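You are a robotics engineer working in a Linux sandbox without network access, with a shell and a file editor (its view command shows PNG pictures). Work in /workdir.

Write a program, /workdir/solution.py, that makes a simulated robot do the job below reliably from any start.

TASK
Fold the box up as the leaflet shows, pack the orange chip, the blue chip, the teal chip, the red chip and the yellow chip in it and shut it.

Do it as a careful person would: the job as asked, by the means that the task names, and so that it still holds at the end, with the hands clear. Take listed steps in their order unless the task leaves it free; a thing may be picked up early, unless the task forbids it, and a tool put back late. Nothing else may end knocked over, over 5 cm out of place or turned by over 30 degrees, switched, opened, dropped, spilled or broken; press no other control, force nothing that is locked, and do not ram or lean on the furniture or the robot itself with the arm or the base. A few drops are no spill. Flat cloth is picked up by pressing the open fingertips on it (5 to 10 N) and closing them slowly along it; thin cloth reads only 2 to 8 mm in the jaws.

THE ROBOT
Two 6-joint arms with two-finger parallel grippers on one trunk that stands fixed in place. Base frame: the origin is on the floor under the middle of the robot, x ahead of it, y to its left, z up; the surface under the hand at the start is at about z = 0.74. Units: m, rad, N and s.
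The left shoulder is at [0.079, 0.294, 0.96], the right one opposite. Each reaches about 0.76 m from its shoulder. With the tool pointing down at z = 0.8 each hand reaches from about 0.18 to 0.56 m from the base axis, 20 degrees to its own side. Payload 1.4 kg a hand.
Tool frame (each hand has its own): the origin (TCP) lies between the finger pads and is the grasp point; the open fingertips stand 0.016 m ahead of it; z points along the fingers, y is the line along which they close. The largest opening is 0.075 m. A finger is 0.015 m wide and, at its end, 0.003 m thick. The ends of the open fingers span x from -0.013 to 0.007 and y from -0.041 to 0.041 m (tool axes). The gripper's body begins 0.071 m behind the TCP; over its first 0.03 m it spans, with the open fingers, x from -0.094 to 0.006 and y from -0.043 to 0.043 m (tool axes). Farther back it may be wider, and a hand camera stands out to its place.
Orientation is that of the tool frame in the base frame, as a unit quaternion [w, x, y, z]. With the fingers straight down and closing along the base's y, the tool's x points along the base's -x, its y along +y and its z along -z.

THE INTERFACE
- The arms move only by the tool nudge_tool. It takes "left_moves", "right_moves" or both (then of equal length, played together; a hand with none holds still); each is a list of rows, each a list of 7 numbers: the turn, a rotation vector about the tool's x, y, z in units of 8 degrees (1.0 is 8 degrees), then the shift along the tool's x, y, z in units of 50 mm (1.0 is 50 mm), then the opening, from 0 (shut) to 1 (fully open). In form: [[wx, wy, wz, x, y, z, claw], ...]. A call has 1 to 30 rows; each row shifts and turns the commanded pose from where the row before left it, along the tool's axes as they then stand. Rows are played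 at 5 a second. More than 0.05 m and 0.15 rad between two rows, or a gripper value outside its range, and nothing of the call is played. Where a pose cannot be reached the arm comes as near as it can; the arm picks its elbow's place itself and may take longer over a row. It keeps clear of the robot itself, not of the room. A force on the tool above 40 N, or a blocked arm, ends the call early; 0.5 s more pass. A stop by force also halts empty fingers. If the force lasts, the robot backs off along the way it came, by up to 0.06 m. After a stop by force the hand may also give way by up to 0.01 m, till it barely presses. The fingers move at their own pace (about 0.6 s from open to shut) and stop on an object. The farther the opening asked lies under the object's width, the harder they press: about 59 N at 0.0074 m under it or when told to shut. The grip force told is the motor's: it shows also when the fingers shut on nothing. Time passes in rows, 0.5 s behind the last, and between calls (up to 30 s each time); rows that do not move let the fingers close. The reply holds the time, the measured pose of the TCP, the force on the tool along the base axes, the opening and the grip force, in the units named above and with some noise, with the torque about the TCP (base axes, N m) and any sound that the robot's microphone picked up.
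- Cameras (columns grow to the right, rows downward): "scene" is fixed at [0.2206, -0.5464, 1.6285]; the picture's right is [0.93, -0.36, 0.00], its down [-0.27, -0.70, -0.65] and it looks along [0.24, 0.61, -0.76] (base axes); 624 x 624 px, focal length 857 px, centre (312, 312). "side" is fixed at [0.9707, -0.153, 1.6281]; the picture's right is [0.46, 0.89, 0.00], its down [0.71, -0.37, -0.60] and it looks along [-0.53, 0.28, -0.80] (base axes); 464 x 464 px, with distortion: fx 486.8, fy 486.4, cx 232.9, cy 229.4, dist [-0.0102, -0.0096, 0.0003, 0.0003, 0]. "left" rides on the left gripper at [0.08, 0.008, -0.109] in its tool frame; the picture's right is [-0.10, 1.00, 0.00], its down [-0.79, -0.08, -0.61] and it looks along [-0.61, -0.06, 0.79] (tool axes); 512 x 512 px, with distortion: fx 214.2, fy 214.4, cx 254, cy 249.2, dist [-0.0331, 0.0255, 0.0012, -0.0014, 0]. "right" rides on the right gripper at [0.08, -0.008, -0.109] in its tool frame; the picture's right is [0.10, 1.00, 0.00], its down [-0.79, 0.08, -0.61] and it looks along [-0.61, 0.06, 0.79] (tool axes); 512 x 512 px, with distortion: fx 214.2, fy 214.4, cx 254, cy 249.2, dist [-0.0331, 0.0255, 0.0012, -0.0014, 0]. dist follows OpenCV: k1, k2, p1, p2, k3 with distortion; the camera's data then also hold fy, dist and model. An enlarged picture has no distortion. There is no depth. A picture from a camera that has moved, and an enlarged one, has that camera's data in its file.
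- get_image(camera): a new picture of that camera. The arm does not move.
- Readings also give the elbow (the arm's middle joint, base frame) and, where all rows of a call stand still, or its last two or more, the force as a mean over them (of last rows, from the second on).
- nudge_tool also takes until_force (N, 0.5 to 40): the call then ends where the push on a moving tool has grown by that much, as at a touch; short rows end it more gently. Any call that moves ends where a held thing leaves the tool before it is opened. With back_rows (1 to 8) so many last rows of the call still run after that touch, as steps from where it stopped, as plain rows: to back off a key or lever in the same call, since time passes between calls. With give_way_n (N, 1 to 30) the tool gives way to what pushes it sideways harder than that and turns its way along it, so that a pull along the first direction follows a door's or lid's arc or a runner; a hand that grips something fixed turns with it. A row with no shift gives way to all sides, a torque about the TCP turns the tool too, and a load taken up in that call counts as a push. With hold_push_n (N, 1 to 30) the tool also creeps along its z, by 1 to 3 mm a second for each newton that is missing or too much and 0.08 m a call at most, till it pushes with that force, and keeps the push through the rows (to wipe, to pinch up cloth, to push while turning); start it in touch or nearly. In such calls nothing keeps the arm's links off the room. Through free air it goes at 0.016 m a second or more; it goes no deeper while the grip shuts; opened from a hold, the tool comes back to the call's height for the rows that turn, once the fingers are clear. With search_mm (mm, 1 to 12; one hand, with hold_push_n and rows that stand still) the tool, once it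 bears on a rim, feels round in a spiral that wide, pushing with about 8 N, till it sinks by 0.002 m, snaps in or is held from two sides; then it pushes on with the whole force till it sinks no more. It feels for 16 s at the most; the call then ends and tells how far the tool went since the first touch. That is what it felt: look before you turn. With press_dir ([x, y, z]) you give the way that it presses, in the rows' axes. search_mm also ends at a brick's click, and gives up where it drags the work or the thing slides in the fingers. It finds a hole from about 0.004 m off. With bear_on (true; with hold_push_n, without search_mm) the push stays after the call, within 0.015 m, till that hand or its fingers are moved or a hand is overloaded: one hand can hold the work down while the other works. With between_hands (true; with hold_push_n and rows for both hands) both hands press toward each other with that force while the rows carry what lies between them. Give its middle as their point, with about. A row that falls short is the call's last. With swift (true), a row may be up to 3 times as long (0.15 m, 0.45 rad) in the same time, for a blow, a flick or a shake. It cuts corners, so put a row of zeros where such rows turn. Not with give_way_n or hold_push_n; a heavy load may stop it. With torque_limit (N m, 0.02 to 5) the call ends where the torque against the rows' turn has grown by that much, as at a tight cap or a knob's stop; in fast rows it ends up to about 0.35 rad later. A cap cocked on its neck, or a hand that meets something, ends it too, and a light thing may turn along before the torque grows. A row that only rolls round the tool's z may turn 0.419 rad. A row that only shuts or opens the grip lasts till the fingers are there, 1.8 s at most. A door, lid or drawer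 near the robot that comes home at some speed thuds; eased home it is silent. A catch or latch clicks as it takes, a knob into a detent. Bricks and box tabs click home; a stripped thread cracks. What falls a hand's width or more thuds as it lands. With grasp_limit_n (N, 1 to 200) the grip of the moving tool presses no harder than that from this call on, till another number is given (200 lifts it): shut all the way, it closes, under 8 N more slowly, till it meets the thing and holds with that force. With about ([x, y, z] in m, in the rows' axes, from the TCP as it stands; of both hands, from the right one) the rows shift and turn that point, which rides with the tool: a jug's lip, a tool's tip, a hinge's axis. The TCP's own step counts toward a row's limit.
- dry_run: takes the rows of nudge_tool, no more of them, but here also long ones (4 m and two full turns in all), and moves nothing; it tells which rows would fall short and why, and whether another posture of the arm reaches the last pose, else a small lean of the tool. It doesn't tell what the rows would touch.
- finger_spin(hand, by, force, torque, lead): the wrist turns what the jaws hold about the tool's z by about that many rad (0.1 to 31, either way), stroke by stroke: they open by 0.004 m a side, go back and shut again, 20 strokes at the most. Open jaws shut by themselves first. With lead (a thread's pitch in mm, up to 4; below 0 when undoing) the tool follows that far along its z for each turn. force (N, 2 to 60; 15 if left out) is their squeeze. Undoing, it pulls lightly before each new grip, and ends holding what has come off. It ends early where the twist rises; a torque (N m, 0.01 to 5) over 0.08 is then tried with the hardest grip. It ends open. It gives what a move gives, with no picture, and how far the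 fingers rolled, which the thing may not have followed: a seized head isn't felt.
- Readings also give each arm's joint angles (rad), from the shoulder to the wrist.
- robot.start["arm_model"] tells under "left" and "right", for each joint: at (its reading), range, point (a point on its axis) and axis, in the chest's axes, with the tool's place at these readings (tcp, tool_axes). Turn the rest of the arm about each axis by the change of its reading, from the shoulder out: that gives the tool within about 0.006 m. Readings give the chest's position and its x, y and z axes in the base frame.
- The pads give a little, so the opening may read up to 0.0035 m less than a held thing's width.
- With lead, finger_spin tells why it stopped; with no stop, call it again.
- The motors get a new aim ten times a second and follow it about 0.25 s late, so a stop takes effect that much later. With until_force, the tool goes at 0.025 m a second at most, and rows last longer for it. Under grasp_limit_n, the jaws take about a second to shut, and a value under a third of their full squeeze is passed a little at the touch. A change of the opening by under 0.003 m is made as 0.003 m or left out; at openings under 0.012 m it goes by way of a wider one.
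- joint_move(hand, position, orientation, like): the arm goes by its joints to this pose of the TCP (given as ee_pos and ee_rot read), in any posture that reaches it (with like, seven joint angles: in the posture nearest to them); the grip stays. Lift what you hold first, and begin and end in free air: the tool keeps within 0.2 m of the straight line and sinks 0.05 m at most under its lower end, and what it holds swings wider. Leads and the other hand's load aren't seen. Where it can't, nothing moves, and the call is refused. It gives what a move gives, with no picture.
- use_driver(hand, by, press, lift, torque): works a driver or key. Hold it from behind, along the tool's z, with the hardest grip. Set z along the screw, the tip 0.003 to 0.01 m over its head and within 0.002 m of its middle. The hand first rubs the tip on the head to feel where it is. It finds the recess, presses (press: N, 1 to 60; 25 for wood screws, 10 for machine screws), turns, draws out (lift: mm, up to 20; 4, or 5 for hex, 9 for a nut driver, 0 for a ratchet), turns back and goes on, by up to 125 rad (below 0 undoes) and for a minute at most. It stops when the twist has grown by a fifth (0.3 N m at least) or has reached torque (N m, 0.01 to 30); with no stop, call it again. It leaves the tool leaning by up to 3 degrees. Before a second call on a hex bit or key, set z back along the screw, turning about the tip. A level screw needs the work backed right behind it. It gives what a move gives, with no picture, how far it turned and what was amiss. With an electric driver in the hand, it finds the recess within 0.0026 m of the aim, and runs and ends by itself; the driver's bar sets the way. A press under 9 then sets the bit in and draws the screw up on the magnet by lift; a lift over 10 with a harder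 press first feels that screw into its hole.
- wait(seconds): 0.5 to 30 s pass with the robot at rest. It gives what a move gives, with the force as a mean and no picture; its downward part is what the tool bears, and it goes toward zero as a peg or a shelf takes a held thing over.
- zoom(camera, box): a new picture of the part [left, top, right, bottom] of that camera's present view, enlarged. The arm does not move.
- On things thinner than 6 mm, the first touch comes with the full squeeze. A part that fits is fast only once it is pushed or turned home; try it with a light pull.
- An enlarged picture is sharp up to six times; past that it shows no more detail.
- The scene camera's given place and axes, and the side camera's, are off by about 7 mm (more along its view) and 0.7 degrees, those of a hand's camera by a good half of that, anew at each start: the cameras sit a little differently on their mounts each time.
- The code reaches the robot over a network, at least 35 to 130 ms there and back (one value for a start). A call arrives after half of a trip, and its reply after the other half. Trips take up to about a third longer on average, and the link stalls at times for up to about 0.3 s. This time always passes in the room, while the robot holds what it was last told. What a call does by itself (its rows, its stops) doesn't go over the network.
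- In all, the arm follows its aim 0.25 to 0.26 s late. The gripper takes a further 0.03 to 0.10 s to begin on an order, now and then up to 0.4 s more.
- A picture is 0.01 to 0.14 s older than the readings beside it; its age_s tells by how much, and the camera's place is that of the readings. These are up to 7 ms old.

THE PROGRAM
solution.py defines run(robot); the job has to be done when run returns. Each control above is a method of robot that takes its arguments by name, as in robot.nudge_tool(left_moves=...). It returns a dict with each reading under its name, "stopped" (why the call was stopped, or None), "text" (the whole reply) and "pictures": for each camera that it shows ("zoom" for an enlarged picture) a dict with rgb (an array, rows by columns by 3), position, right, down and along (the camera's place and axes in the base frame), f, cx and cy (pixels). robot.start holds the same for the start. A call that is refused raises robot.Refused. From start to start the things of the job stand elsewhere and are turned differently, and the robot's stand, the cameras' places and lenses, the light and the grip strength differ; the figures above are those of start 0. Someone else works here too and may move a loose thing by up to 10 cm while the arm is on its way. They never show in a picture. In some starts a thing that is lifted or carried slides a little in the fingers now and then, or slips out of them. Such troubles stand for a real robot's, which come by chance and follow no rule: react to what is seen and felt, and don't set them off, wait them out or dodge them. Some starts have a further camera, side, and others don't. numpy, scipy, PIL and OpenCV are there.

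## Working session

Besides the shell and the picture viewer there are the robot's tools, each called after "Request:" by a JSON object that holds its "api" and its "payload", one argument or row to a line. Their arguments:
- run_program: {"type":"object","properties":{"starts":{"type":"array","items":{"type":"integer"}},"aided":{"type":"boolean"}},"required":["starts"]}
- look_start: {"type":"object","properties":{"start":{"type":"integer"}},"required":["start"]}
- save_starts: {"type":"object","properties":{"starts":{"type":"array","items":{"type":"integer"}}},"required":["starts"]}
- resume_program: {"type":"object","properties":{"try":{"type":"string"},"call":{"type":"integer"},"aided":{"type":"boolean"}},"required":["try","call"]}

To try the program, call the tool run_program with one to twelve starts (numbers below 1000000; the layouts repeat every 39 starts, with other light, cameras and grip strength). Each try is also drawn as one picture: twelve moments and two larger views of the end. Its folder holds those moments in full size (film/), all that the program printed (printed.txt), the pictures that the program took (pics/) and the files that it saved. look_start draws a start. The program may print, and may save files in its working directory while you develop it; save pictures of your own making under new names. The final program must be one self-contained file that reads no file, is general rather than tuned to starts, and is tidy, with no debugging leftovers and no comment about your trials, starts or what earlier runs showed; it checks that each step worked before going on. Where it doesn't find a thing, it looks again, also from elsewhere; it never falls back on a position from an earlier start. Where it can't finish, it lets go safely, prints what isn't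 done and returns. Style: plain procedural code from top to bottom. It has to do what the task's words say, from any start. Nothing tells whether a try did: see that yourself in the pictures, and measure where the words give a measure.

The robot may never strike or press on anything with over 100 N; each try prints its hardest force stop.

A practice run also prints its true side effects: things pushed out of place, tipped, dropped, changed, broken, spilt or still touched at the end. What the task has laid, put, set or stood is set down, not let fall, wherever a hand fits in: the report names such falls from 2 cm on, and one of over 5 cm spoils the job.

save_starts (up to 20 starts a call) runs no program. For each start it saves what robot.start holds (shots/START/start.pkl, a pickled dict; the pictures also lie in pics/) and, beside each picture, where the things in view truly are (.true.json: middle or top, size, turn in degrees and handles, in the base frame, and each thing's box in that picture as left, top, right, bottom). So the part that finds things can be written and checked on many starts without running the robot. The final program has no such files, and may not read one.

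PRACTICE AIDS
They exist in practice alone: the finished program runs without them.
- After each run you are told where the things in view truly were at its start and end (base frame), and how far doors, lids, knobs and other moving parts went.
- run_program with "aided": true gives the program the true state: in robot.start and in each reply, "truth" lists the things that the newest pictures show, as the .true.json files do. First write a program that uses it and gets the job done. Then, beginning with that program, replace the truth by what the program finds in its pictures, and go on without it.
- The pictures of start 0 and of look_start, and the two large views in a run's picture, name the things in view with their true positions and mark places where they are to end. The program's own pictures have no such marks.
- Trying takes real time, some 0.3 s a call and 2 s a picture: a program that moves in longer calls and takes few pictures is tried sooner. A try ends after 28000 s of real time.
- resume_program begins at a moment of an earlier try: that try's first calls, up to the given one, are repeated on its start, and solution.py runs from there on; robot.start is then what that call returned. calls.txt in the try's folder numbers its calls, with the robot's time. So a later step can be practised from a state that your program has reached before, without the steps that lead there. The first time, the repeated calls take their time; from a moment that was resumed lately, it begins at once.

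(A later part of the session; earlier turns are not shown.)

```bash
cd /workdir/src; cat c_cam.py d_fold.py
```

```text
# ---------------------------------------------------------------- cameras

def camera_pose(pic):
    u, _, vt = np.linalg.svd(np.array([pic["right"], pic["down"], pic["along"]], float).T)
    return frame(u @ vt, pic["position"])


def project(pic, points):
    """Column and row of points that are given in the camera's own axes."""
    x, y = (points[..., k] / np.maximum(points[..., 2], 1e-3) for k in (0, 1))
    if "dist" in pic:
        k1, k2, p1, p2, k3 = pic["dist"]
        x, y = np.clip(x, -2, 2), np.clip(y, -2, 2)
        r2 = x * x + y * y
        g = 1 + r2 * (k1 + r2 * (k2 + r2 * k3))
        x, y = x * g + 2 * p1 * x * y + p2 * (r2 + 2 * x * x), y * g + p1 * (r2 + 2 * y * y) + 2 * p2 * x * y
    return np.stack([pic["cx"] - 0.5 + pic["f"] * x, pic["cy"] - 0.5 + pic.get("fy", pic["f"]) * y], -1)


def wake(robot):
    NOW.update(robot=robot, reply=robot.start, clicks=0)
    for hand in SHOULDER:
        mount = inverse(read_pose(hand)) @ camera_pose(robot.start["pictures"][hand])
        ARMS[hand] = dict(aim=read_pose(hand), gap=OPEN, trim=np.zeros(6), bias=np.zeros(6), offsets=np.zeros(6),
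                          shift=np.eye(4), mount=mount, told_mount=mount)


def hand_camera(hand, q):
    """Where the hand's camera really is, for joint angles that include the sag."""
    arm = ARMS[hand]
    return arm["shift"] @ fk(hand, q + arm["offsets"])[0] @ arm["mount"]


def view_pose(hand, target, distance, heading, pitch, lean=0.0):
    """The tool pose from which the hand's camera sees target well above the fingertips."""
    R, mount = tool_axes(heading, pitch, lean), ARMS[hand]["mount"]
    return frame(R, target - R @ (mount[:3, 3] + distance * mount[:3, :3] @ unit((0, -0.45, 1))))


def take_view(hand, points):
    """An enlarged picture of these points by the hand's camera, with the camera's calibrated pose."""
    arm, whole = ARMS[hand], NOW["robot"].start["pictures"][hand]
    size = len(whole["rgb"])
    uv = np.clip(project(whole, apply(inverse(true_pose(hand) @ arm["mount"]), points)), 0, (size, 0.62 * size))
    half = int(np.clip(np.ptp(uv, axis=0).max() / 2, 45, size / 2))
    u, v = (int(k) for k in np.clip((uv.min(0) + uv.max(0)) / 2, half, size - half))
    pic = NOW["robot"].zoom(camera=hand, box=[u - half, v - half, u + half, v + half])["pictures"]["zoom"]
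    q = ik(hand, camera_pose(pic) @ inverse(arm["told_mount"]))
    q = q + sag(*fk(hand, q))
    return dict(pic, hand=hand, joints=q, pose=hand_camera(hand, q), mount=arm["mount"])


def view_from_above(hand, target, reach, turned=0, height=0.11):
    """Put the hand's camera over target and enlarge what lies within reach of it; turned is in degrees from radial."""
    rise(hand)
    far = radius(hand, target)
    for extra in (0, 10, -10, 20, -20, 30):
        for share in (1, 0.5, 0):
            pitch = D(np.clip(12 + (far - 0.38) * 110, -5, 40) + extra)
            poses = [view_pose(hand, target, d, radial(hand, target) + D(turned * share), pitch) for d in np.arange(0.1 + reach, 0.6, 0.02)]
            T = next((T for T in poses if T[2, 3] > TABLE + TIP + height), poses[-1])
            if margin(hand, T) > 0.1 and T[0, 3] > 0.24 and can_go(hand, [T]):
                move(hand, [T] * 3, OPEN)
                return take_view(hand, target + [(reach * math.cos(a), reach * math.sin(a), 0) for a in np.arange(8) * math.pi / 4])
    raise Blocked(f"the {hand} camera finds no place to look from")


def survey_poses(hand, count):
    """Tool poses of all sorts from which the hand's camera sees the flat blank, in an order that keeps the ways short."""
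    rng, poses = np.random.default_rng(len(hand) + count), []
    for k in range(4000):
        target = apply(BOX["pose"], (rng.uniform(-0.06, 0.06), rng.uniform(-0.06, 0.16), 0))
        wide = k / 4000
        T = view_pose(hand, target, rng.uniform(0.24, 0.34 + 0.6 * wide), radial(hand, target) + rng.uniform(-1.5, 1.5),
                      rng.uniform(-0.35, 0.7), rng.uniform(-0.65, 0.65))
        if 0.09 < T[2, 3] - TABLE < 0.26 and 0.29 < T[0, 3] < 0.5 and abs(T[1, 3] - SHOULDER[hand][1]) < 0.45 and margin(hand, T) > 0.2:
            poses.append(T)
        if len(poses) == count:
            break
    return sorted(poses, key=lambda T: ik(hand, T)[5])


def fit_arms(sightings):
    """Fit both arms' joint offsets, camera mounts and stands, and the blank's place, to the cameras' sightings of the blank."""
    start = BOX["pose"]
    spread = np.r_[np.tile(np.r_[np.radians([0.7, 0.5, 0.5, 2, 2, 2, 0.3, 0.3, 0.3]), [0.003] * 3, 0.005, 0.005], 2), NOW.get("blank", (0.1, 0.1, 0.3))]

    def errors(x):
        x = x * spread
        for hand, own in zip(SHOULDER, (x[:14], x[14:28])):
            ARMS[hand].update(offsets=own[:6], mount=ARMS[hand]["told_mount"] @ twist(own[6:12]), shift=frame(p=(*own[12:], 0)))
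        BOX["pose"] = start @ flat_pose(*x[28:], z=0)
        return np.array([weight @ twist_of(inverse(BOX["pose"] @ seen) @ hand_camera(hand, q)) for hand, q, seen, weight in sightings])

    def robust(x):
        e = errors(x)
        size = np.sum(e * e, 1, keepdims=True) / 12 + 1e-9
        return np.r_[(e * np.sqrt(np.log1p(size) / size)).ravel(), x]

    x = least_squares(lambda x: np.r_[errors(x).ravel() * 0.3, x], np.zeros(31), max_nfev=6).x
    return np.linalg.norm(errors(least_squares(robust, x, max_nfev=12).x), axis=1)


def sight_blank(hand, count, sightings):
    for T in survey_poses(hand, count):
        if can_go(hand, [T]):
            move(hand, [T] * 3, OPEN)
            view = take_view(hand, apply(BOX["pose"], OUTLINE * 1.15))
            found = camera_on_blank(view)
            if found:
                seen, information = found
                noise = np.linalg.inv(information) + np.diag(np.repeat([D(0.12), 0.0006], 3) ** 2)
                sightings.append((hand, view["joints"], seen, np.linalg.cholesky(np.linalg.inv(noise)).T))
                if sum(s[0] == hand for s in sightings) in (1, 2, 4):
                    fit_arms(sightings)
    park(hand)


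def calibrate():
    """Find the blank, and learn from views of it where the hands and their cameras really are."""
    for _ in range(3):
        park("right")
        find_blank()
        park("left")
        sightings = []
        for hand, count in (("left", 10), ("right", 14), ("left", 6)):
            sight_blank(hand, count, sightings)
        errors = fit_arms(sightings)
        hands = np.array([s[0] for s in sightings])
        if all((errors[hands == hand] < 6).sum() >= max(6, 0.75 * (hands == hand).sum()) for hand in SHOULDER):
            return
    raise Stuck("the hands' cameras do not agree on the blank")


def look(*names, hand="left"):
    """Look at the box and bring its pose and these creases' angles up to date."""
    frames = panel_frames(BOX["pose"], BOX["angles"])
    target = BOX["pose"][:3, 3] + 0.01 * UP
    if names:
        target = target + 0.55 * (apply(frames[names[0]], PANELS[names[0]][1]) - target)
    view = view_from_above(hand, target, 0.16, height=0.11 if BOX["angles"]["back wall"] < 10 and "back wall" not in names else 0.17)
    update_box(view, names)
# ---------------------------------------------------------------- moving the box

def land(hand, T, gap, load, wide=np.zeros(3)):
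    """Come down on T, from the side by wide, and build up the load."""
    hover(hand, shifted(T, wide), gap)
    if wide.any():
        move(hand, lifted(shifted(T, wide), 0.012), step=0.02)
    settle(hand, lifted(T, 0.007))
    move(hand, [lifted(T, -0.001)] * 2 + [T] * 3, load=[None] * 2 + [(load[0] * k, load[1]) for k in (0.5, 1, 1)])


def slide(goal):
    """Drag the flat blank to goal under two fingertips."""
    way = (goal[:3, 3] - BOX["pose"][:3, 3]) * 1.1
    spots = apply(BOX["pose"], [(x, y, CARD / 2) for x in (-0.04, 0, 0.04) for y in (-0.02, 0.02, 0.17)])
    start = min(spots, key=lambda p: max(abs(radius("left", p + k * way) - 0.38) + 3 * max(0, 0.33 - (p + k * way)[0]) for k in (0, 1)))
    far = max(radius("left", start), radius("left", start + way))
    R = tool_axes(radial("left", start + way / 2), max(0, far - 0.41) * 4)
    path = [tip_at(start + t * way, R) for t in np.linspace(0, 1, 6)]
    press, drag = (12 * UP, (0.004, 0, TIP)), (12 * UP - 4.8 * unit(way), (0.004, 0, TIP))
    land("left", path[0], 0.06, press)
    move("left", path + path[-1:], load=drag, step=0.012, swing=0.06)
    move("left", [path[-1], lifted(path[-1], 0.05)])


def carry(goal):
    """Take the box by a raised side as far toward goal as one grip allows."""
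    start = BOX["pose"]
    a, b, swing = apply(start, MIDDLE), apply(goal, MIDDLE), wrap(yaw_of(goal) - yaw_of(start))
    grips = [frame(turn([0, s * D(90 - BOX["angles"][side]), 0]), (s * 0.0965, 0, 0)) @ frame(tool_axes(heading), (0, 0, 0.034))
             for s, side in ((1, "right side"), (-1, "left side")) if BOX["angles"][side] > 55 for heading in (D(90), D(-90))]
    if not grips:
        raise Stuck("no side stands up to carry the box by")
    for share in (1, 0.7, 0.5, 0.3):
        end = b if share == 1 else np.array([0.41, 0.35, b[2]])
        stops = [frame(turn(UP * (yaw_of(start) + swing * share * t)), a + (end - a) * t) @ frame(p=-MIDDLE)
                 for t in np.linspace(0, 1, max(3, int(abs(swing * share) / 0.2) + 1))]
        for pitch in (0, 15, -15, 30, -30):
            tilted = [grip @ frame(turn([0, D(pitch), 0])) for grip in grips]
            fit = [min(min(margin("left", lifted(stop @ grip, 0.05)), 0.4) - 0.08
                       - 3 * max(0, 0.25 - radius("left", (stop @ grip)[:3, 3])) for stop in stops) for grip in tilted]
            if max(fit) > 0:
                break
        if max(fit) > 0:
            break
    grip = tilted[int(np.argmax(fit))]
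    hover("left", start @ grip, 0.04)
    settle("left", lifted(start @ grip, 0.04))
    move("left", start @ grip)
    move("left", [start @ grip] * 3, 0, grasp_limit_n=20)
    if read_gap("left") > 0.0007:
        move("left", [lifted(stop @ grip, 0.004) for stop in stops] + [stops[-1] @ grip] * 2, step=0.015, swing=0.08)
        BOX["pose"] = stops[-1]
    move("left", [BOX["pose"] @ grip] * 2, 0.04, grasp_limit_n=200)


def bring(station, near=0.015, square=7, how=carry):
    """Put the box at station, (x, y, degrees), unless it is near enough to it."""
    goal = flat_pose(*station[:2], D(station[2]))
    for _ in range(7):
        error = inverse(goal) @ BOX["pose"]
        if np.linalg.norm(error[:3, 3]) < near and (how is slide or abs(yaw_of(error)) < D(square)):
            return
        attempt(how, goal)
        look()
    raise Stuck("the box could not be moved into reach")


def attempt(step, *args, **options):
    """Run a step; if a move in it is stopped, free the hands so that the caller can look and try again."""
    try:
        return step(*args, **options)
    except Blocked:
        for hand in ("right", "left"):
            if true_pose(hand)[2, 3] < TABLE + 0.13:
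                let_go(hand)
        return None


# ---------------------------------------------------------------- folding one crease with one hand

def facing(hand, crease):
    """+1 or -1: the way along the crease in which the hand's camera looks away from the shoulder."""
    return 1 if math.sin(radial(hand, crease[:3, 3]) - yaw_of(crease)) > 0 else -1


def astride(crease, side, inset, roll, gap, dz=0.0):
    """Jaws across the crease: one fingertip on the card, inset inside it, and the hand rolled inward about that tip."""
    R = turn([0, -roll, 0]) @ tool_axes(side * math.pi / 2)
    middle = np.array([gap / 2 * math.cos(roll) - inset, 0, CARD / 2 + dz + gap / 2 * math.sin(roll)])
    return crease @ frame(R, middle - R[:, 2] * TIP)


def inner_load(side, gap, force, share=1.0):
    return force * UP, (0.004, side * gap * (share - 0.5), TIP)


def unhand(crease, side, inset, roll, force):
    """Open the jaws about the inner fingertip, so that the panel springs back slowly, and lift the hand."""
    gaps = np.linspace(read_gap("left"), OPEN, 5)[1:]
    move("left", [astride(crease, side, inset, roll, gap) for gap in gaps]
         + [astride(crease, side, inset, roll * k, OPEN, dz) for k, dz in ((0.5, 0.008), (0, 0.03), (0, 0.085))],
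         [*gaps, OPEN, OPEN, OPEN],
         [inner_load(side, gap, force * k) for gap, k in zip(gaps, (0.8, 0.6, 0.4, 0.2))] + [None] * 3, grasp_limit_n=200)


def roll_up(name, length, goal, hold):
    """One pass at a crease: one fingertip holds the card down while the other lifts the panel's edge by a roll of the hand.

    Once the panel stands clear of the finger, the jaws shut and bend it to goal degrees. Tells whether they did.
    """
    crease, angle = crease_frame(name, BOX["pose"]), D(max(BOX["angles"][name], 0))
    side, force, steep = facing("left", crease), 14, angle > D(55)
    span, height = max(length * math.cos(angle), 0) + CARD / 2 * math.sin(angle), length * math.sin(angle)
    flat, low = height < 0.002, height < 0.008
    inset = min(0.066 - span, 0.018 if flat else length + 0.006 if steep else 0.03)
    gap = min(inset + span + (0.007 if low else 0.014), OPEN)
    level, squeeze = -CARD / gap, 7.9 if height < 0.015 else 6
    both = inner_load(side, gap, force, 0.55 if low else 0.8)
    land("left", astride(crease, side, inset, level, gap), gap, both, crease[:3, 0] * (0 if flat else 0.01))
    gaps = np.linspace(gap, inset + span - (0.005 if low else 0.003), 4)[1:]
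    move("left", [astride(crease, side, inset - low * max(inset + span - g, 0), level, g) for g in gaps], gaps, both,
         **({} if low else {"grasp_limit_n": squeeze}))
    inset = np.clip(read_gap("left") - span, inset - 0.006, inset)
    depth = height - (span + inset) * math.sin(level)

    def width(roll):
        return inset * math.cos(roll) + math.sqrt(max(length ** 2 - (depth + inset * math.sin(roll)) ** 2, (0.6 * length) ** 2))

    def firm(roll):
        return force * (1 + 0.5 * math.sin(roll))

    top = D(24 if flat else 22 if steep else 35 if height < 0.018 else 40)
    if low:
        move("left", [astride(crease, side, inset, level, width(level))] * 3, width(level) - 0.006, both, grasp_limit_n=squeeze)
    rolls = np.r_[level, np.linspace(level + D(2), top, int((top - level) / (0.07 if low else 0.1)) + 1)]
    move("left", [astride(crease, side, inset, r, width(r)) for r in rolls], [width(r) - 0.006 for r in rolls],
         [both] + [inner_load(side, width(r), firm(r)) for r in rolls[1:]], swing=0.145, grasp_limit_n=squeeze)
    gap = read_gap("left")
    free = depth + inset * math.sin(top) > 0.7 * length and read_grip("left") < 3.5 and gap > width(top) - 0.01
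    if free:
        left = D(goal) - top
        end = min(gap, (inset * math.sin(D(goal)) + 0.0025) / math.sin(left) if left > math.pi / 2
                  else inset * math.cos(top) + length * math.cos(left))
        gaps = np.r_[np.linspace(gap, end, max(int((gap - end) / 0.0032), 1) + 1)[1:], end]
        move("left", [astride(crease, side, inset, top, g) for g in gaps], gaps, [inner_load(side, g, firm(top)) for g in gaps],
             grasp_limit_n=10)
        wait(hold)
    unhand(crease, side, inset, top, firm(top))
    return free


def curl(name, length, want, goal, station):
    """Bend a panel past its place, pass by pass, until it springs back to no less than want degrees."""
    for _ in range(14):
        if BOX["angles"][name] >= want:
            return
        bring(station, 0.03, 14, carry if max(BOX["angles"]["left side"], BOX["angles"]["right side"]) > 55 else slide)
        if BOX["angles"][name] < 55:
            attempt(roll_up, name, length, min(goal, 135), 3 if want > 80 else 15)
        elif attempt(roll_up, name, length, goal, 15):
            goal = min(goal + 6, 160)
        look(name)
    if BOX["angles"][name] < want - 3:
        raise Stuck(f"the {name} does not stay folded")


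def first_side():
    """The side that is easiest to fold with the blank turned as it lies, and where to drag the blank for it."""
    yaw, choices = yaw_of(BOX["pose"]), []
    for x in np.arange(0.33, 0.52, 0.015):
        for y in np.arange(0.2, 0.5, 0.02):
            pose = flat_pose(x, y, yaw)
            low, high = apply(pose, OUTLINE).min(0), apply(pose, OUTLINE).max(0)
            crowded = max(0, 0.17 - low[0]) + max(0, high[0] - 0.64) + max(0, 0.1 - low[1])
            for name in ("right side", "left side"):
                crease = crease_frame(name, pose)
                side = facing("left", crease)
                room = min(margin("left", astride(crease, side, 0.025, roll, OPEN, dz)) for roll, dz in ((0, 0.085), (D(50), 0)))
                choices.append((min(room, 0.35) - 10 * crowded - 10 * max(0, 0.34 - crease[0, 3])
                                - 3 * abs(radius("left", crease[:3, 3]) - 0.37) - 0.5 * np.linalg.norm((pose - BOX["pose"])[:3, 3]),
                                name, (x, y, math.degrees(yaw))))
    return max(choices)[1:]


def sweep_ear(name, anchor, path, hold):
    """One fingertip holds the floor down while the other swings the ear in along path: (degrees, m from its crease)."""
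    sx, sy = (int(k) for k in np.sign(PANELS[name][1][:2]))

    def spot(degrees, r):
        return apply(BOX["pose"], (sx * (0.0965 - r * math.sin(D(degrees))), sy * (0.0656 + r * math.cos(D(degrees))), 0))

    held = spot(anchor, 0.066 if sy < 0 else 0.06)

    def pose(degrees, r, roll=D(5)):
        v = spot(degrees, r) - held
        gap = np.linalg.norm(v) / math.cos(roll)
        return astride(frame(turn(UP * math.atan2(v[1], v[0])), held), sx * sy, 0, roll, gap) @ frame(p=(-0.007, 0, 0)), gap

    T, gap = pose(*path[0], D(1.5))
    land("left", T, gap, inner_load(sx * sy, gap, 11), T[:3, 1] * np.sign(T[:3, 1] @ (T[:3, 3] - held)) * 0.012 * (path[0][0] < 0))
    points = [(1 - t) * np.array(a) + t * np.array(b) for a, b in zip(path, path[1:]) for t in np.arange(0, 1, 0.2)] + [path[-1]] * 2
    poses, gaps = zip(*[pose(*point) for point in points])
    move("left", poses, gaps, [inner_load(sx * sy, gap, 11) for gap in gaps])
    wait(hold)
    move("left", poses[-2::-2], gaps[-2::-2], [inner_load(sx * sy, gap, 8) for gap in gaps[-2::-2]])
    hover("left", poses[-2::-2][-1])


def fold_ear(name, station):
    for _ in range(6):
        angle = BOX["angles"][name]
        if angle > 72:
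            return
        bring(station, 0.03, 14)
        if angle < 25:
            attempt(sweep_ear, name, 56, [(-33, 0.032), (15, 0.025), (80, 0.022)], 2)
        else:
            attempt(sweep_ear, name, 98, [(min(angle - 35, 20), 0.03), (90, 0.024), (140, 0.03)], 12)
        look(name)
    if BOX["angles"][name] < 65:
        raise Stuck(f"the {name} does not stay folded")


def square_up(name):
    """Push a side that leans out back upright."""
    crease = crease_frame(name, BOX["pose"])
    side, inset, roll = facing("left", crease), 0.035, D(4)
    land("left", astride(crease, side, inset, roll, 0.07), 0.07, inner_load(side, 0.07, 12))
    gaps = np.r_[np.linspace(0.07, inset, 8)[1:], inset, inset]
    move("left", [astride(crease, side, inset, roll, gap) for gap in gaps], gaps, [inner_load(side, gap, 12) for gap in gaps], grasp_limit_n=6)
    unhand(crease, side, inset, roll, 12)


# ---------------------------------------------------------------- the front wall

def wall_grip(hand, pitch, x, z, roll, gap):
    """Jaws across the front wall with the outer fingertip x outside its crease and z above it; roll in degrees."""
    crease = crease_frame("front wall", BOX["pose"])
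    R = turn([0, -D(roll), 0]) @ tool_axes(facing(hand, crease) * math.pi / 2, D(pitch))
    return crease @ tip_at(np.array([x - gap / 2 * math.cos(D(roll)), 0, z - gap / 2 * math.sin(D(roll))]), R, (0.005, 0, TIP))


def wrap_wall():
    """The left hand holds the floor down; the right raises the front wall and wraps the inner wall over the ears."""
    crease = crease_frame("front wall", BOX["pose"])
    side = facing("right", crease)

    def way(degrees):
        return np.array([math.cos(D(degrees)), math.sin(D(degrees))])

    def tips(outer, inner):
        v = np.subtract(outer, inner)
        return (*outer, math.degrees(math.atan2(v[1], v[0])), np.linalg.norm(v))

    # Each key is x, z, roll and gap as in wall_grip and the force on the outer tip; then its rows and its corrected parts.
    lift = [((0.055, 0.002, -25, OPEN, 0, 0), 3, 0), ((0.0465, 0.002, -25, OPEN, 7, 0), 3, 0)]
    lift += [((*(0.0465 * way(a + 3)), -25, OPEN, *(7 * way(a) - 4 * way(a + 90))), 4, 0) for a in (25, 50)]
    over = [((0.06, 0.012, -25, OPEN, 0, 0), 4, 0), ((0.054, 0.005, -35, 0.066, 0, 0), 4, 0), ((0.038, 0.005, -38, 0.066, 0, 0), 4, 0)]
    over += [((*(0.029 * way(a - 3)), roll, 0.066, *(-5 * way(a + 90))), 2, 2) for a, roll in ((30, -48), (60, -54))]
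    over += [((0.007, 0.029, -57, 0.066, 4, -1), 2, 2), ((0.007, 0.029, -57, 0.048, 3, -1), 2, 3),
             ((*tips((0.008, 0.029), (-0.026, 0.046)), 1, 5), 2, 4), ((*tips((0.006, 0.023), (-0.024, 0.031)), 1, 4), 2, 3),
             ((*tips((0.004, 0.016), (-0.018, 0.018)), 0, 2), 2, 3)]
    land("left", tip_at(apply(BOX["pose"], (-0.01, 0.025, CARD / 2)), tool_axes(yaw_of(BOX["pose"]), D(10), D(-33)), (0.005, 0, TIP)),
         0, (15 * UP, (0.005, 0, TIP)))
    last = np.array([0.068, 0.008, -25, OPEN, 0, 0])
    hover("right", wall_grip("right", 30, *last[:4]), OPEN, 0.12)
    settle("right", wall_grip("right", 30, *last[:4]))
    for k, (key, rows, corrected) in enumerate(lift + over):
        if k == len(lift):
            wait(3)
        for part in np.split(np.linspace(last, key, rows * max(corrected, 1) + 1)[1:], max(corrected, 1)):
            keys = [*part, part[-1]]
            move("right", [wall_grip("right", 30, *p[:4]) for p in keys], [p[3] for p in [last, *part]],
                 [(crease[:3, :3] @ (p[4], 0, p[5]), (0.005, -side * p[3] / 2, TIP)) for p in keys])
            last = part[-1]
            if corrected:
                correct("right", wall_grip("right", 30, *last[:4]), 0.6)
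    # The tabs drag on the floor; rocking the shutting jaws walks them up to their slots.
    move("right", [wall_grip("right", 30, 0.004, 0.009, 3, 0.022)] * 3, 0.022)
    for k, roll in enumerate((3, -2, -7, -12, 2, -4, -10) * 2):
        if k > 3 and read_gap("right") < 0.0105:
            break
        move("right", [wall_grip("right", 30, 0.003, 0.009, roll, read_gap("right"))] * 3, 0, grasp_limit_n=40)
    move("right", [wall_grip("right", 30, 0.003, 0.009, 0, 0.012)] * 3, 0.03, grasp_limit_n=200)
    ARMS["right"]["trim"] = ARMS["right"]["bias"]
    rise("right", 0.1)
    park("right")
    move("left", true_pose("left"))


def seat_tabs():
    """Pinch the double wall and push it down until both tabs click into their slots."""
    def grip(z):
        return wall_grip("left", 0, -0.003, z, 0, 0)

    hover("left", grip(0.025), 0.03)
    settle("left", grip(0.06))
    move("left", [grip(0.025)] * 2)
    move("left", [grip(0.025)] * 4, 0, grasp_limit_n=14)
    for force in (10, 20, 26):
        move("left", [grip(0.022)] * 3, 0, (force * UP, (0.005, 0, TIP)))
    move("left", [grip(0.022)] * 4, 0.02, grasp_limit_n=200)


def fold_front(station):
    for _ in range(3):
        bring(station)
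        park("left")
        look("front wall", hand="right")
        attempt(wrap_wall)
        park("right")
        look("front wall", "wall top", "inner wall")
        if BOX["angles"]["front wall"] > 78 and BOX["angles"]["wall top"] + BOX["angles"]["inner wall"] > 150:
            break
    else:
        raise Stuck("the front wall does not stay wrapped")
    NOW["clicks"] = 0
    for _ in range(4):
        attempt(seat_tabs)
        look("front wall", "wall top", "inner wall")
        if NOW["clicks"] >= 2:
            return
    raise Stuck("the tabs did not click into their slots")


def tip_back():
    """Rock the box back over its rear crease, so that the back wall and the lid stand off the table afterwards."""
    def rocked(degrees):
        return BOX["pose"] @ hinge(PANELS["back wall"][1], (-1, 0, 0), D(degrees))

    grip = max((frame(tool_axes(0, D(pitch)), (0, -0.066, 0.028)) for pitch in range(0, 45, 5)),
               key=lambda grip: min(margin("left", rocked(a) @ grip) for a in (0, 40, 80)))
    hover("left", rocked(0) @ grip, 0.035, 0.09)
    settle("left", lifted(rocked(0) @ grip, 0.04))
    move("left", rocked(0) @ grip)
    move("left", [rocked(0) @ grip] * 3, 0, grasp_limit_n=200)
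    move("left", [rocked(a) @ grip for a in np.linspace(0, 80, 15)])
    wait(15)
    move("left", [rocked(a) @ grip for a in np.linspace(80, 0, 14)] + [rocked(0) @ grip])
    move("left", [rocked(0) @ grip] * 2, 0.035)


def raise_back(station):
    for _ in range(3):
        bring(station)
        attempt(tip_back)
        look("back wall", "lid")
        if BOX["angles"]["back wall"] > 22:
            return
    raise Stuck("the back wall does not stay up")
```

```bash
cd /workdir/src; cat e_pack.py y_truth.py z_dev.py x1.py; cat ../dev/v.sh ../dev/vm.py
```

```text
# ---------------------------------------------------------------- packing

# Where the chips go on the box's floor, in their order: the back row first, then the front row.
SPOTS = {"orange": (-0.044, 0.034), "blue": (0.044, 0.034), "teal": (0, 0.034), "red": (-0.033, -0.022), "yellow": (0.033, -0.022)}


def chip_grip(point, heading, dz=0.0):
    """The right hand's pose for a chip whose underside has its middle at point."""
    return tip_at(point + (0.006 + dz) * UP, tool_axes(heading, D(36)), (0.003, 0, TIP))


def make_room():
    """Push the first two chips apart by opening the jaws between them."""
    T = chip_grip(apply(BOX["pose"], (*SPOTS["teal"], CARD / 2)), yaw_of(BOX["pose"]) + math.pi / 2)
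    hover("right", T, 0.02, 0.062)
    settle("right", lifted(T, 0.025))
    move("right", [T] * 2)
    move("right", [T] * 6, np.linspace(0.02, 0.057, 6))
    hover("right", T, 0.05, 0.062)


def put_chip(colour, chip):
    point = apply(chip, (0, 0, -CHIP[1]))
    headings = sorted((yaw_of(chip) + k * math.pi / 2 for k in range(4)), key=lambda a: -math.cos(a - radial("right", point) - 0.2))
    rise("right", 0.062)
    heading = next((a for a in headings[:3] if can_go("right", [chip_grip(point, a, 0.06), chip_grip(point, a, -0.003)])), None)
    if heading is None:
        raise Stuck(f"the {colour} chip is out of reach")
    T = chip_grip(point, heading)
    hover("right", T, 0.07, 0.062)
    settle("right", lifted(T, 0.025))
    move("right", [T] * 2)
    move("right", [T] * 4, 0, grasp_limit_n=200)
    if abs(read_gap("right") - CHIP[0]) > 0.005:
        raise Blocked("the fingers missed the chip")
    move("right", lifted(T, 0.025), step=0.008, holding=True)
    T = chip_grip(apply(BOX["pose"], (*SPOTS[colour], CARD / 2)), yaw_of(BOX["pose"]) + math.pi / 2, 0.0005)
    hover("right", T, None, 0.062)
    settle("right", lifted(T, 0.05), holding=True)
    settle("right", lifted(T, 0.02), holding=True)
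    move("right", [T] * 3, holding=True)
    move("right", [T] * 3, 0.055)
    hover("right", T, None, 0.062)


def pack(colour):
    for _ in range(4):
        if colour == "teal":
            attempt(make_room)
        attempt(put_chip, colour, find_chip(colour))
        look(hand="right")
        if packed(colour):
            return
    raise Stuck(f"the {colour} chip is not in the box")


# ---------------------------------------------------------------- shutting

def lower_lid():
    """The left hand raises the back wall and lowers the lid; the right fences the box and guides the flap inside."""
    pose, gap = BOX["pose"], 0.07

    def on_lid(back, lid, along=0.06, lean=32):
        face = panel_frames(pose, {"back wall": back, "lid": lid})["lid"]
        point = (apply(face, (0, 0.114 + along, -CARD / 2)) if back + lid >= 90
                 else apply(face, (0, 0.2422, -CARD / 2)) - (0.128 - along) * UP)
        return tip_at(point, tool_axes(yaw_of(pose), D(28), -D(lean)), (0.004, -gap / 2 - 0.002, TIP))

    def in_front(y, z):
        return pose @ tip_at(np.array([0, y, z]), tool_axes(math.pi / 2, D(40)), (-0.003, 0, TIP))

    hover("right", in_front(-0.09, 0.04), 0.06, 0.062)
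    settle("right", in_front(-0.078, 0.036))
    move("right", in_front(-0.072, 0.036))
    back = BOX["angles"]["back wall"] + BOX["angles"]["lid"]
    behind = shifted(on_lid(back, 0, 0.1), pose[:3, 1] * 0.015)
    move("left", lifted(behind, 0.04), gap)
    settle("left", behind)
    move("left", [on_lid(a, 0, 0.1) for a in np.linspace(back, 90, 8)])
    move("left", [on_lid(90, 2, 0.08), on_lid(90, 4), on_lid(90, 4)])
    move("left", [on_lid(90, a) for a in (10, 18, 26, 34, 42)])
    move("left", [on_lid(90, a, lean=35) for a in (50, 56, 62, 66, 66)])
    move("right", [in_front(-0.08, 0.04), in_front(-0.085, 0.052)])
    settle("right", in_front(-0.082, 0.053))
    move("right", [in_front(y, 0.053) for y in (-0.075, -0.065, -0.056, -0.056)], load=[None] + [(-4 * pose[:3, 1], (0, 0, TIP))] * 3)
    for angle, lean in ((72, 32), (78, 29)):
        move("left", [on_lid(90, a, lean=lean) for a in (angle - 3, angle, angle)], load=(5 * UP, (0, -gap / 2, TIP)))
    move("right", [in_front(-0.07, 0.056), in_front(-0.1, 0.06)])
    move("left", [on_lid(90, a, lean=25) for a in (82, 86, 90, 90)], load=(10 * UP, (0, -gap / 2, TIP)))
    wait(20)
    move("left", [shifted(on_lid(90, 90, lean=25), z * (UP + pose[:3, 1] / 2)) for z in (0, 0.005, 0.01, 0.02, 0.03, 0.05, 0.08)])


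def shut():
    for _ in range(3):
        attempt(lower_lid)
        park("left")
        look("back wall", "lid", hand="right")
        if BOX["angles"]["back wall"] > 80 and BOX["angles"]["lid"] > 84:
            return
    raise Stuck("the lid does not stay shut")


# ---------------------------------------------------------------- the job

# Where the box is put for each step, so that the hands reach it: x, y and its turn in degrees.
FOR_SIDES = (0.375, 0.4, -45)
FOR_FRONT_EARS = (0.4, 0.28, 22)
FOR_FRONT_WALL = (0.345, 0.235, 22)
FOR_LID = (0.37, 0.23, -10)
FOR_BACK_WALL = (0.39, 0.25, 0)
FOR_PACKING = (0.365, 0.19, -27)


def fold_sides():
    name, station = first_side()
    bring(station, 0.025, how=slide)
    curl(name, 0.045, 79, 150, station)
    bring(FOR_SIDES)
    curl("left side" if name == "right side" else "right side", 0.045, 79, 150, FOR_SIDES)


def fold_ears():
    fold_ear("right back ear", FOR_SIDES)
    fold_ear("left back ear", FOR_SIDES)
    bring(FOR_FRONT_EARS)
    fold_ear("right front ear", FOR_FRONT_EARS)
    fold_ear("left front ear", FOR_FRONT_EARS)
    for name in ("right side", "left side"):
        attempt(square_up, name)
        look(name)


def crease_top():
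    curl("wall top", 0.0483, 62, 135, FOR_FRONT_EARS)


def crease_lid():
    bring(FOR_LID)
    curl("right wing", 0.037, 85, 143, FOR_LID)
    curl("left wing", 0.037, 85, 143, FOR_LID)
    # The flap is left short of square: its spring against the inner wall is what holds the lid shut.
    curl("flap", 0.0366, 55, 115, FOR_LID)


def ready_to_pack():
    bring(FOR_PACKING)
    park("left", 0.16)
    look(hand="right")


def run(robot):
    wake(robot)
    steps = [("find the blank", calibrate), ("fold the sides", fold_sides), ("fold the ears", fold_ears),
             ("crease the wall top", crease_top), ("fold the front wall", fold_front, FOR_FRONT_WALL),
             ("crease the wings and the flap", crease_lid), ("raise the back wall", raise_back, FOR_BACK_WALL),
             ("put the box ready", ready_to_pack), *[(f"pack the {colour} chip", pack, colour) for colour in SPOTS], ("shut the lid", shut)]
    for done, (_, step, *args) in enumerate(steps):
        try:
            do_step(_, step, *args)
        except (Stuck, Blocked, robot.Refused) as trouble:
            print(f"Stopped: {trouble}. Not done: {', '.join(name for name, *_ in steps[done:])}.")
            break
    else:
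        print("The box is folded, packed and shut.")
    for hand in ("right", "left"):
        attempt(let_go, hand)
        attempt(park, hand)
CHIP = (0.05, 0.008)
STOP_AT = None
exec("".join(open("/workdir/dev/see.py").readlines()).replace("NAMES = list(PANELS)", "").replace('name == "base"', "False").replace("SLOTS if", "[] if").replace(
    "    return cam, hit.sum(), ok.sum()", "    return cam, hit.sum(), J[hit].T @ J[hit] / 6").replace("return cam, 0, 0", "return cam, 0, None"))
def find_blank():
    NOW["robot"].get_image(camera="scene"); BOX["pose"] = DEV["pose"]; NOW["blank"] = (.0003, .0003, .002)
def camera_on_blank(view):
    keep_view(view, "cal")
    k = 214 / view["f"]; small = dict(view, rgb=cv2.resize(view["rgb"], None, fx=k, fy=k, interpolation=cv2.INTER_AREA), f=214, cx=view["cx"] * k, cy=view["cy"] * k)
    cam, hit, info = fit_flat(small, view["pose"], BOX["pose"])
    cam, hit, info = fit_flat(view, cam, BOX["pose"], (5, 3, 2))
    return (inverse(BOX["pose"]) @ cam, info + np.eye(6)) if hit > 110 else None
def update_box(view, names):
    call = DEV["calls"]; truth = DEV["truth"]
    for n in names:
        for cam in ("side", "scene"):
            if DEV["when"].get(n, 0) < call and cam in NOW["robot"].start["pictures"]:
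                p = NOW["robot"].start["pictures"][cam]; c = apply(inverse(camera_pose(p)), apply(panel_frames(DEV["pose"], BOX["angles"])[n], np.r_[PANELS[n][3].mean(0), 0])); u, v = np.clip(project(p, c), 25, len(p["rgb"]) - 25)
                NOW["robot"].zoom(camera=cam, box=[int(u - 22), int(v - 22), int(u + 22), int(v + 22)])
    DEV["truth"] = truth; keep_view(view, "look", names=names)
    moved = inverse(BOX["pose"]) @ DEV["pose"]
    BOX["pose"] = DEV["pose"]; BOX["angles"].update(DEV["ang"])
    log(DEV["calls"], DEV.pop("last", ""), [f"{n} {BOX['angles'][n]:.0f}" + "?" * (DEV["when"].get(n, 0) < call) for n in names], "at", DEV["pose"][:2, 3], round(math.degrees(yaw_of(DEV["pose"]))),
        *(("moved", (moved[:2, 3] * 1000).round()) if np.linalg.norm(moved[:2, 3]) > .003 else ()), f"tilt {DEV['tilt']}" if DEV["tilt"] else "", brief(BOX["angles"]) if len(names) != 1 and names else "")
def find_chip(colour):
    t = DEV[colour + " chip"]; rise("right", .062)
    if colour == "orange": keep_view(view_from_above("right", np.array([.42, -.15, .76]), .26), "board")
    keep_view(view_from_above("right", np.array(t["centre"]), .09), "chip", colour=colour); t = DEV[colour + " chip"]
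    return flat_pose(*t["centre"][:2], D(t["yaw"]), t["centre"][2])
def packed(colour):
    p = apply(inverse(BOX["pose"]), DEV[colour + " chip"]["centre"]); log("   ", colour, (p * 1000).round()); return abs(p[0]) < .07 and abs(p[1]) < .045
# ---------------------------------------------------------------- dev hooks
import glob, os, pickle, sys, traceback
DEV = dict(calls=0, truth=[], ang={}, n=0, resume=None)
def log(*a):
    with open("log.txt", "a") as f: print(*a, file=f)
TRUE_NAME = {n: "box " + n.replace("flap", "lid flap").replace(" wing", " lid wing") for n in NAMES[1:]}
def absorb(r):
    if not isinstance(r, dict) or not r.get("truth"): return
    DEV["truth"] = r["truth"]
    for t in r["truth"]:
        for n, tn in TRUE_NAME.items():
            if t["name"] == tn: DEV["ang"][n] = t["now"]; DEV.setdefault("when", {})[n] = DEV["calls"]
        if t["name"] == "box": DEV["pose"] = flat_pose(*t["centre"][:2], D(t["yaw"])); DEV["tilt"] = t["tilt"]
        if t["name"].endswith("chip"): DEV[t["name"]] = t
class Spy:
    def __init__(self, robot): self.r = robot; self.start = robot.start; self.Refused = robot.Refused
    def __getattr__(self, k):
        def call(**kw):
            DEV["calls"] += 1; r = getattr(self.r, k)(**kw); absorb(r)
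            if k == "nudge_tool":
                DEV["time"] = r["time"]
                note = " ".join(l for l in r["text"].split("\n") if l and not re.match(r"(stops so|time|left_|right_|chest|truth|\w+ joints allow)", l))
                if note and "held thing" not in note: log("   >", DEV["calls"], note[:130])
            if k == "wait": DEV["time"] = r["time"]
            return r
        return call
def keep_view(view, kind, **more):
    DEV["n"] += 1; os.makedirs("views", exist_ok=True)
    pickle.dump(dict(view={k: v for k, v in view.items() if k != "planes"}, kind=kind, before=dict(pose=BOX["pose"], angles=dict(BOX["angles"])), truth=DEV["truth"],
                     true_pose=DEV.get("pose"), true_angles=dict(DEV["ang"]), when=dict(DEV.get("when", {})), call=DEV["calls"], **more), open(f"views/{DEV['calls']:04d}.pkl", "wb"))
def brief(ang): return " ".join(f"{''.join(w[0] for w in n.split()) if ' ' in n else n}={a:.0f}" for n, a in ang.items() if abs(a) > 1.5)
def save_state():
    pics = {k: dict(p, rgb=np.zeros((len(p["rgb"]), 1, 3), np.uint8)) for k, p in NOW["robot"].start["pictures"].items()}
    pickle.dump(dict(ARMS=ARMS, BOX=BOX, DEV=DEV, NOW={k: v for k, v in NOW.items() if k != "robot"}, name=DEV["step"], pictures=pics), open(f"state_{DEV['calls']:04d}.pkl", "wb"))
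_look = look
def look(*a, **k):
    r = _look(*a, **k); save_state(); return r
def do_step(name, step, *args):
    if DEV["resume"]:
        if DEV["resume"] != name: return
        DEV["resume"] = None
    if STOP_AT == name: raise Stuck("dev stop")
    DEV["step"] = name; save_state()
    log(f"== {name} @call {DEV['calls']} t={DEV.get('time')}")
    try: step(*args)
    except Exception:
        log(traceback.format_exc()[-500:]); raise
_wake = wake
def wake(robot):
    spy = Spy(robot); absorb(robot.start); NOW["robot"] = spy
    if robot.start["time"] == 0: _wake(spy)
    if robot.start["time"] > 0:
        states = [pickle.load(open(f, "rb")) for f in sorted(glob.glob("/workdir/runs/*_start" + os.getcwd().split("start")[-1] + "/state_*.pkl"))[::-1][:400]]
        s = min((s for s in states if s["DEV"].get("time")), key=lambda s: abs(s["DEV"]["time"] - robot.start["time"]))
        ARMS.update(s["ARMS"]); BOX.update(s["BOX"]); DEV.update(s["DEV"], resume=s["name"]); NOW.update(s["NOW"]); spy.start = dict(robot.start, pictures=s["pictures"])
        if abs(s["DEV"]["time"] - robot.start["time"]) > .01:
            log("inexact resume"); r = robot.start; NOW["reply"] = r
            for h, a in ARMS.items():
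                a.update(aim=read_pose(h), gap=min(read_gap(h), OPEN), trim=a["bias"]); spy.joint_move(hand=h, position=r[h + "_ee_pos"], orientation=r[h + "_ee_rot"], like=r[h + "_joint angles"])
            absorb(r); BOX["pose"] = DEV["pose"]; BOX["angles"].update(DEV["ang"])
def keep(rgb):
    DEV["shown"] = DEV.get("shown", 0) + 1; cv2.imwrite(f"s{DEV['shown']:02d}.png", rgb[..., ::-1])
def show(hand, box=(130, 90, 380, 340)): keep(NOW["robot"].zoom(camera=hand, box=list(box))["pictures"]["zoom"]["rgb"])
def spring(h):
    q = ik(h, read_pose(h)); T, J = fk(h, q); tau = (q - ik(h, ARMS[h]["aim"]) + ARMS[h]["bias"]) / SOFT
    p = apply(T, (0, 0, TIP)); M = np.array([np.r_[np.cross(a, p - o), a] for o, a in J]); w = np.array([1, 1, 1, 5, 5, 5.])
    return np.linalg.lstsq(np.r_[M * w[:, None], np.c_[np.zeros((3, 3)), np.eye(3) * 3]], np.r_[tau * w, 0, 0, 0], rcond=None)[0][:3]
def tell(tag, h, name, *names):
    C = crease_frame(name, DEV["pose"]); T = inverse(C) @ true_pose(h); g = read_gap(h); tips = sorted((apply(T, (.004, k * g / 2, TIP)) * 1000 for k in (1, -1)), key=lambda p: p[0])
    log("  ", tag, "I", tips[0][::2].round(1), "O", tips[1][::2].round(1), "psi", round(math.degrees(math.atan2(T[0, 2], -T[2, 2]))), "F", (C[:3, :3].T @ spring(h))[::2].round(), round(NOW["reply"][h + "_contact_force"][2]), "G", round(read_grip(h)), f"g{g*1000:.1f}", *[DEV["ang"].get(n) for n in (name, *names)], f"tilt{DEV['tilt']}" if DEV["tilt"] else "")
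_attempt = attempt
def attempt(step, *args, **options):
    def traced(*a, **k):
        try: return step(*a, **k)
        except Blocked as e:
            log("   BLOCKED", step.__name__, str(e)[:90], [f.lineno for f in traceback.extract_tb(e.__traceback__)][1:3]); raise
    r = _attempt(traced, *args, **options); DEV["last"] = step.__name__ + ("" if r is None else f":{r}"); return r
_fit_arms = fit_arms
def fit_arms(sightings):
    e = _fit_arms(sightings)
    if len(sightings) > 16 and sightings[-1][0] == "left":
        log("cal", "".join(s[0][0] for s in sightings), e.round().astype(int).tolist())
        for h, a in ARMS.items(): log("  ", h, np.degrees(a["offsets"]).round(1), (a["shift"][:2, 3] * 1000).round(), (twist_of(inverse(a["told_mount"]) @ a["mount"]) * [57, 57, 57, 1e3, 1e3, 1e3]).round(1))
    return e
def run(robot):
    wake(robot); DEV["step"] = DEV["resume"]
    def grip(z): return wall_grip("left", 0, -0.003, z, 0, 0)
    def t(tag): tell(tag, "left", "front wall", "wall top", "inner wall")
    for G, z in ((14, .025), (200, .025), (200, .012)):
        look("front wall", "wall top", "inner wall")
        hover("left", grip(z), 0.03); settle("left", grip(0.06)); move("left", [grip(z)] * 2); t("in")
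        move("left", [grip(z)] * 4, 0, grasp_limit_n=G); t(G)
        for force in (10, 20, 26):
            move("left", [grip(z - .003)] * 3, 0, (force * UP, (0.005, 0, TIP))); t(force)
        show("left", (150, 120, 350, 320))
        move("left", [grip(z - .003)] * 4, 0.02, grasp_limit_n=200); t("open")
        if NOW["clicks"] > 1: break
#!/bin/bash
d=$(ls -d /workdir/runs/* | tail -1); echo $d; head -${3:-45} $d/log.txt 2>/dev/null | cut -c1-700; tail -3 $d/printed.txt | cut -c1-300
rm -f /tmp/m.png; f=$(ls $d/s[0-9]*.png 2>/dev/null); [ -n "$f" ] && python3 /workdir/dev/mont.py /tmp/m.png ${1:-4} ${2:-400} $f
import sys,pickle,cv2,numpy as np
# vm.py cols size files... -> /tmp/m.png montage of dumped views
cols,size=int(sys.argv[1]),int(sys.argv[2]); ims=[]
for f in sys.argv[3:]:
    d=pickle.load(open(f,'rb')); im=cv2.resize(d['view']['rgb'],(size,size),interpolation=cv2.INTER_AREA); cv2.putText(im,f.split('start')[-1].replace('/views/',':')[:-4],(2,14),0,.5,(255,255,0),1); ims.append(im)
ims+=[ims[0]*0]*(-len(ims)%cols)
cv2.imwrite('/tmp/m.png',np.vstack([np.hstack(ims[i:i+cols]) for i in range(0,len(ims),cols)])[...,::-1])
```

```bash
cd /workdir/runs; cut -c1-170 079_start12/log.txt | sed -n '/crease the wings/,$p' | head -40; echo; cut -c1-170 079_start9/log.txt | sed -n '/crease the wings/,/raise the back/p' | head -40; ls 079_start12/state*
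```

```text
== crease the wings and the flap @call 469 t=833.6
479 carry [] at [0.374 0.229] -9 moved [ 4. -0.]  
489 roll_up:False ['right wing 0'] at [0.375 0.229] -9  
499 roll_up:False ['right wing 0'] at [0.376 0.229] -9  
509 roll_up:False ['right wing 1'] at [0.377 0.229] -10  
519 roll_up:False ['right wing 3'] at [0.378 0.229] -10  
530 roll_up:False ['right wing 10'] at [0.38  0.229] -10  
541 roll_up:False ['right wing 29'] at [0.376 0.227] -9 moved [-4. -3.]  
553 roll_up:True ['right wing 59'] at [0.376 0.227] -10  
565 roll_up:True ['right wing 59'] at [0.366 0.223] -6 moved [-9. -6.]  
577 roll_up:True ['right wing 72'] at [0.364 0.223] -6  
589 roll_up:True ['right wing 72'] at [0.362 0.222] -5  
601 roll_up:True ['right wing 84'] at [0.359 0.222] -5  
613 roll_up:True ['right wing 87'] at [0.357 0.221] -5  
624 roll_up:False ['left wing 0'] at [0.356 0.219] -7  
635 roll_up:False ['left wing 0'] at [0.357 0.217] -9  
646 roll_up:False ['left wing 0'] at [0.358 0.213] -11 moved [ 2. -4.]  
657 roll_up:False ['left wing 2'] at [0.359 0.21 ] -13 moved [ 2. -3.]  
667 roll_up:False ['left wing 2'] at [0.364 0.207] -15 moved [ 6. -2.]  
677 roll_up:False ['left wing 2'] at [0.37  0.203] -17 moved [ 7. -2.]  
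687 roll_up:False ['left wing 8'] at [0.38 0.2 ] -19 moved [10.  0.]  
697 carry [] at [0.377 0.224] -12 moved [ 8. -5.]  
708 roll_up:False ['left wing 9'] at [0.387 0.22 ] -15 moved [11. -2.]  
719 roll_up:False ['left wing 10'] at [0.399 0.218] -17 moved [12.  1.]  
729 carry [] at [0.372 0.23 ] -12  
741 roll_up:False ['left wing 23'] at [0.38  0.228] -15 moved [ 8. -0.]  
754 roll_up:True ['left wing 36'] at [0.39  0.218] -21 moved [12. -7.]  
   BLOCKED roll_up the left hand cannot reach [0.39 0.42 0.78] [670, 622]
766 roll_up ['left wing 66'] at [0.411 0.203] -31 moved [25. -6.]  
776 carry [] at [0.382 0.222] -13 moved [13. -6.]  
788 roll_up:True ['left wing 66'] at [0.391 0.221] -14 moved [9. 1.]  
800 roll_up:True ['left wing 66'] at [0.4   0.219] -16 moved [9. 0.]  
Traceback (most recent call last):
  File "solution.py", line 1116, in do_step
    try: step(*args)
         ~~~~^^^^^^^
  File "solution.py", line 1015, in crease_lid
    curl("left wing", 0.037, 85, 143, FOR_LID)
    ~~~~^^^^^^^^^^^^^^^^^^^^^^^^^^^^^^^^^^^^^^
  File "solution.py", line 686, in curl

== crease the wings and the flap @call 492 t=829.8
502 carry [] at [0.371 0.23 ] -10  
512 roll_up:False ['right wing 7'] at [0.373 0.231] -10  
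523 roll_up:False ['right wing 29'] at [0.372 0.231] -10  
533 roll_up:False ['right wing 40'] at [0.373 0.231] -10  
543 roll_up:False ['right wing 46'] at [0.374 0.231] -10  
555 roll_up:True ['right wing 69'] at [0.375 0.231] -10  
567 roll_up:True ['right wing 70'] at [0.376 0.231] -10  
579 roll_up:True ['right wing 78'] at [0.377 0.231] -10  
591 roll_up:True ['right wing 81'] at [0.378 0.23 ] -10  
603 roll_up:True ['right wing 86'] at [0.378 0.23 ] -10  
614 roll_up:False ['left wing 5'] at [0.376 0.229] -11  
625 roll_up:False ['left wing 6'] at [0.381 0.23 ] -12 moved [5. 2.]  
636 roll_up:False ['left wing 11'] at [0.386 0.229] -14 moved [5. 0.]  
647 roll_up:False ['left wing 17'] at [0.398 0.227] -16 moved [12.  1.]  
657 roll_up:False ['left wing 34'] at [0.401 0.223] -20 moved [ 4. -3.]  
667 carry [] at [0.372 0.231] -11  
679 roll_up:True ['left wing 66'] at [0.38  0.232] -13 moved [8. 3.]  
691 roll_up:True ['left wing 74'] at [0.38  0.231] -14  
703 roll_up:True ['left wing 79'] at [0.381 0.23 ] -14  
715 roll_up:True ['left wing 80'] at [0.384 0.228] -14 moved [ 3. -1.]  
727 roll_up:True ['left wing 80'] at [0.388 0.225] -16 moved [ 5. -2.]  
739 roll_up:True ['left wing 82'] at [0.39  0.223] -16  
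751 roll_up:True ['left wing 82'] at [0.394 0.22 ] -17 moved [ 5. -2.]  
763 roll_up:True ['left wing 82'] at [0.397 0.217] -18 moved [ 4. -2.]  
775 roll_up:True ['left wing 82'] at [0.4   0.214] -19 moved [ 4. -2.]  
785 carry [] at [0.37  0.231] -11  
796 roll_up:False ['flap 13'] at [0.37  0.229] -11  
806 roll_up:False ['flap 34'] at [0.368 0.212] -11 moved [  1. -17.]  
818 roll_up:True ['flap 67'] at [0.368 0.212] -11  
== raise the back wall @call 818 t=1565.9
079_start12/state_0000.pkl
079_start12/state_0096.pkl
079_start12/state_0216.pkl
079_start12/state_0338.pkl
079_start12/state_0393.pkl
079_start12/state_0469.pkl
```

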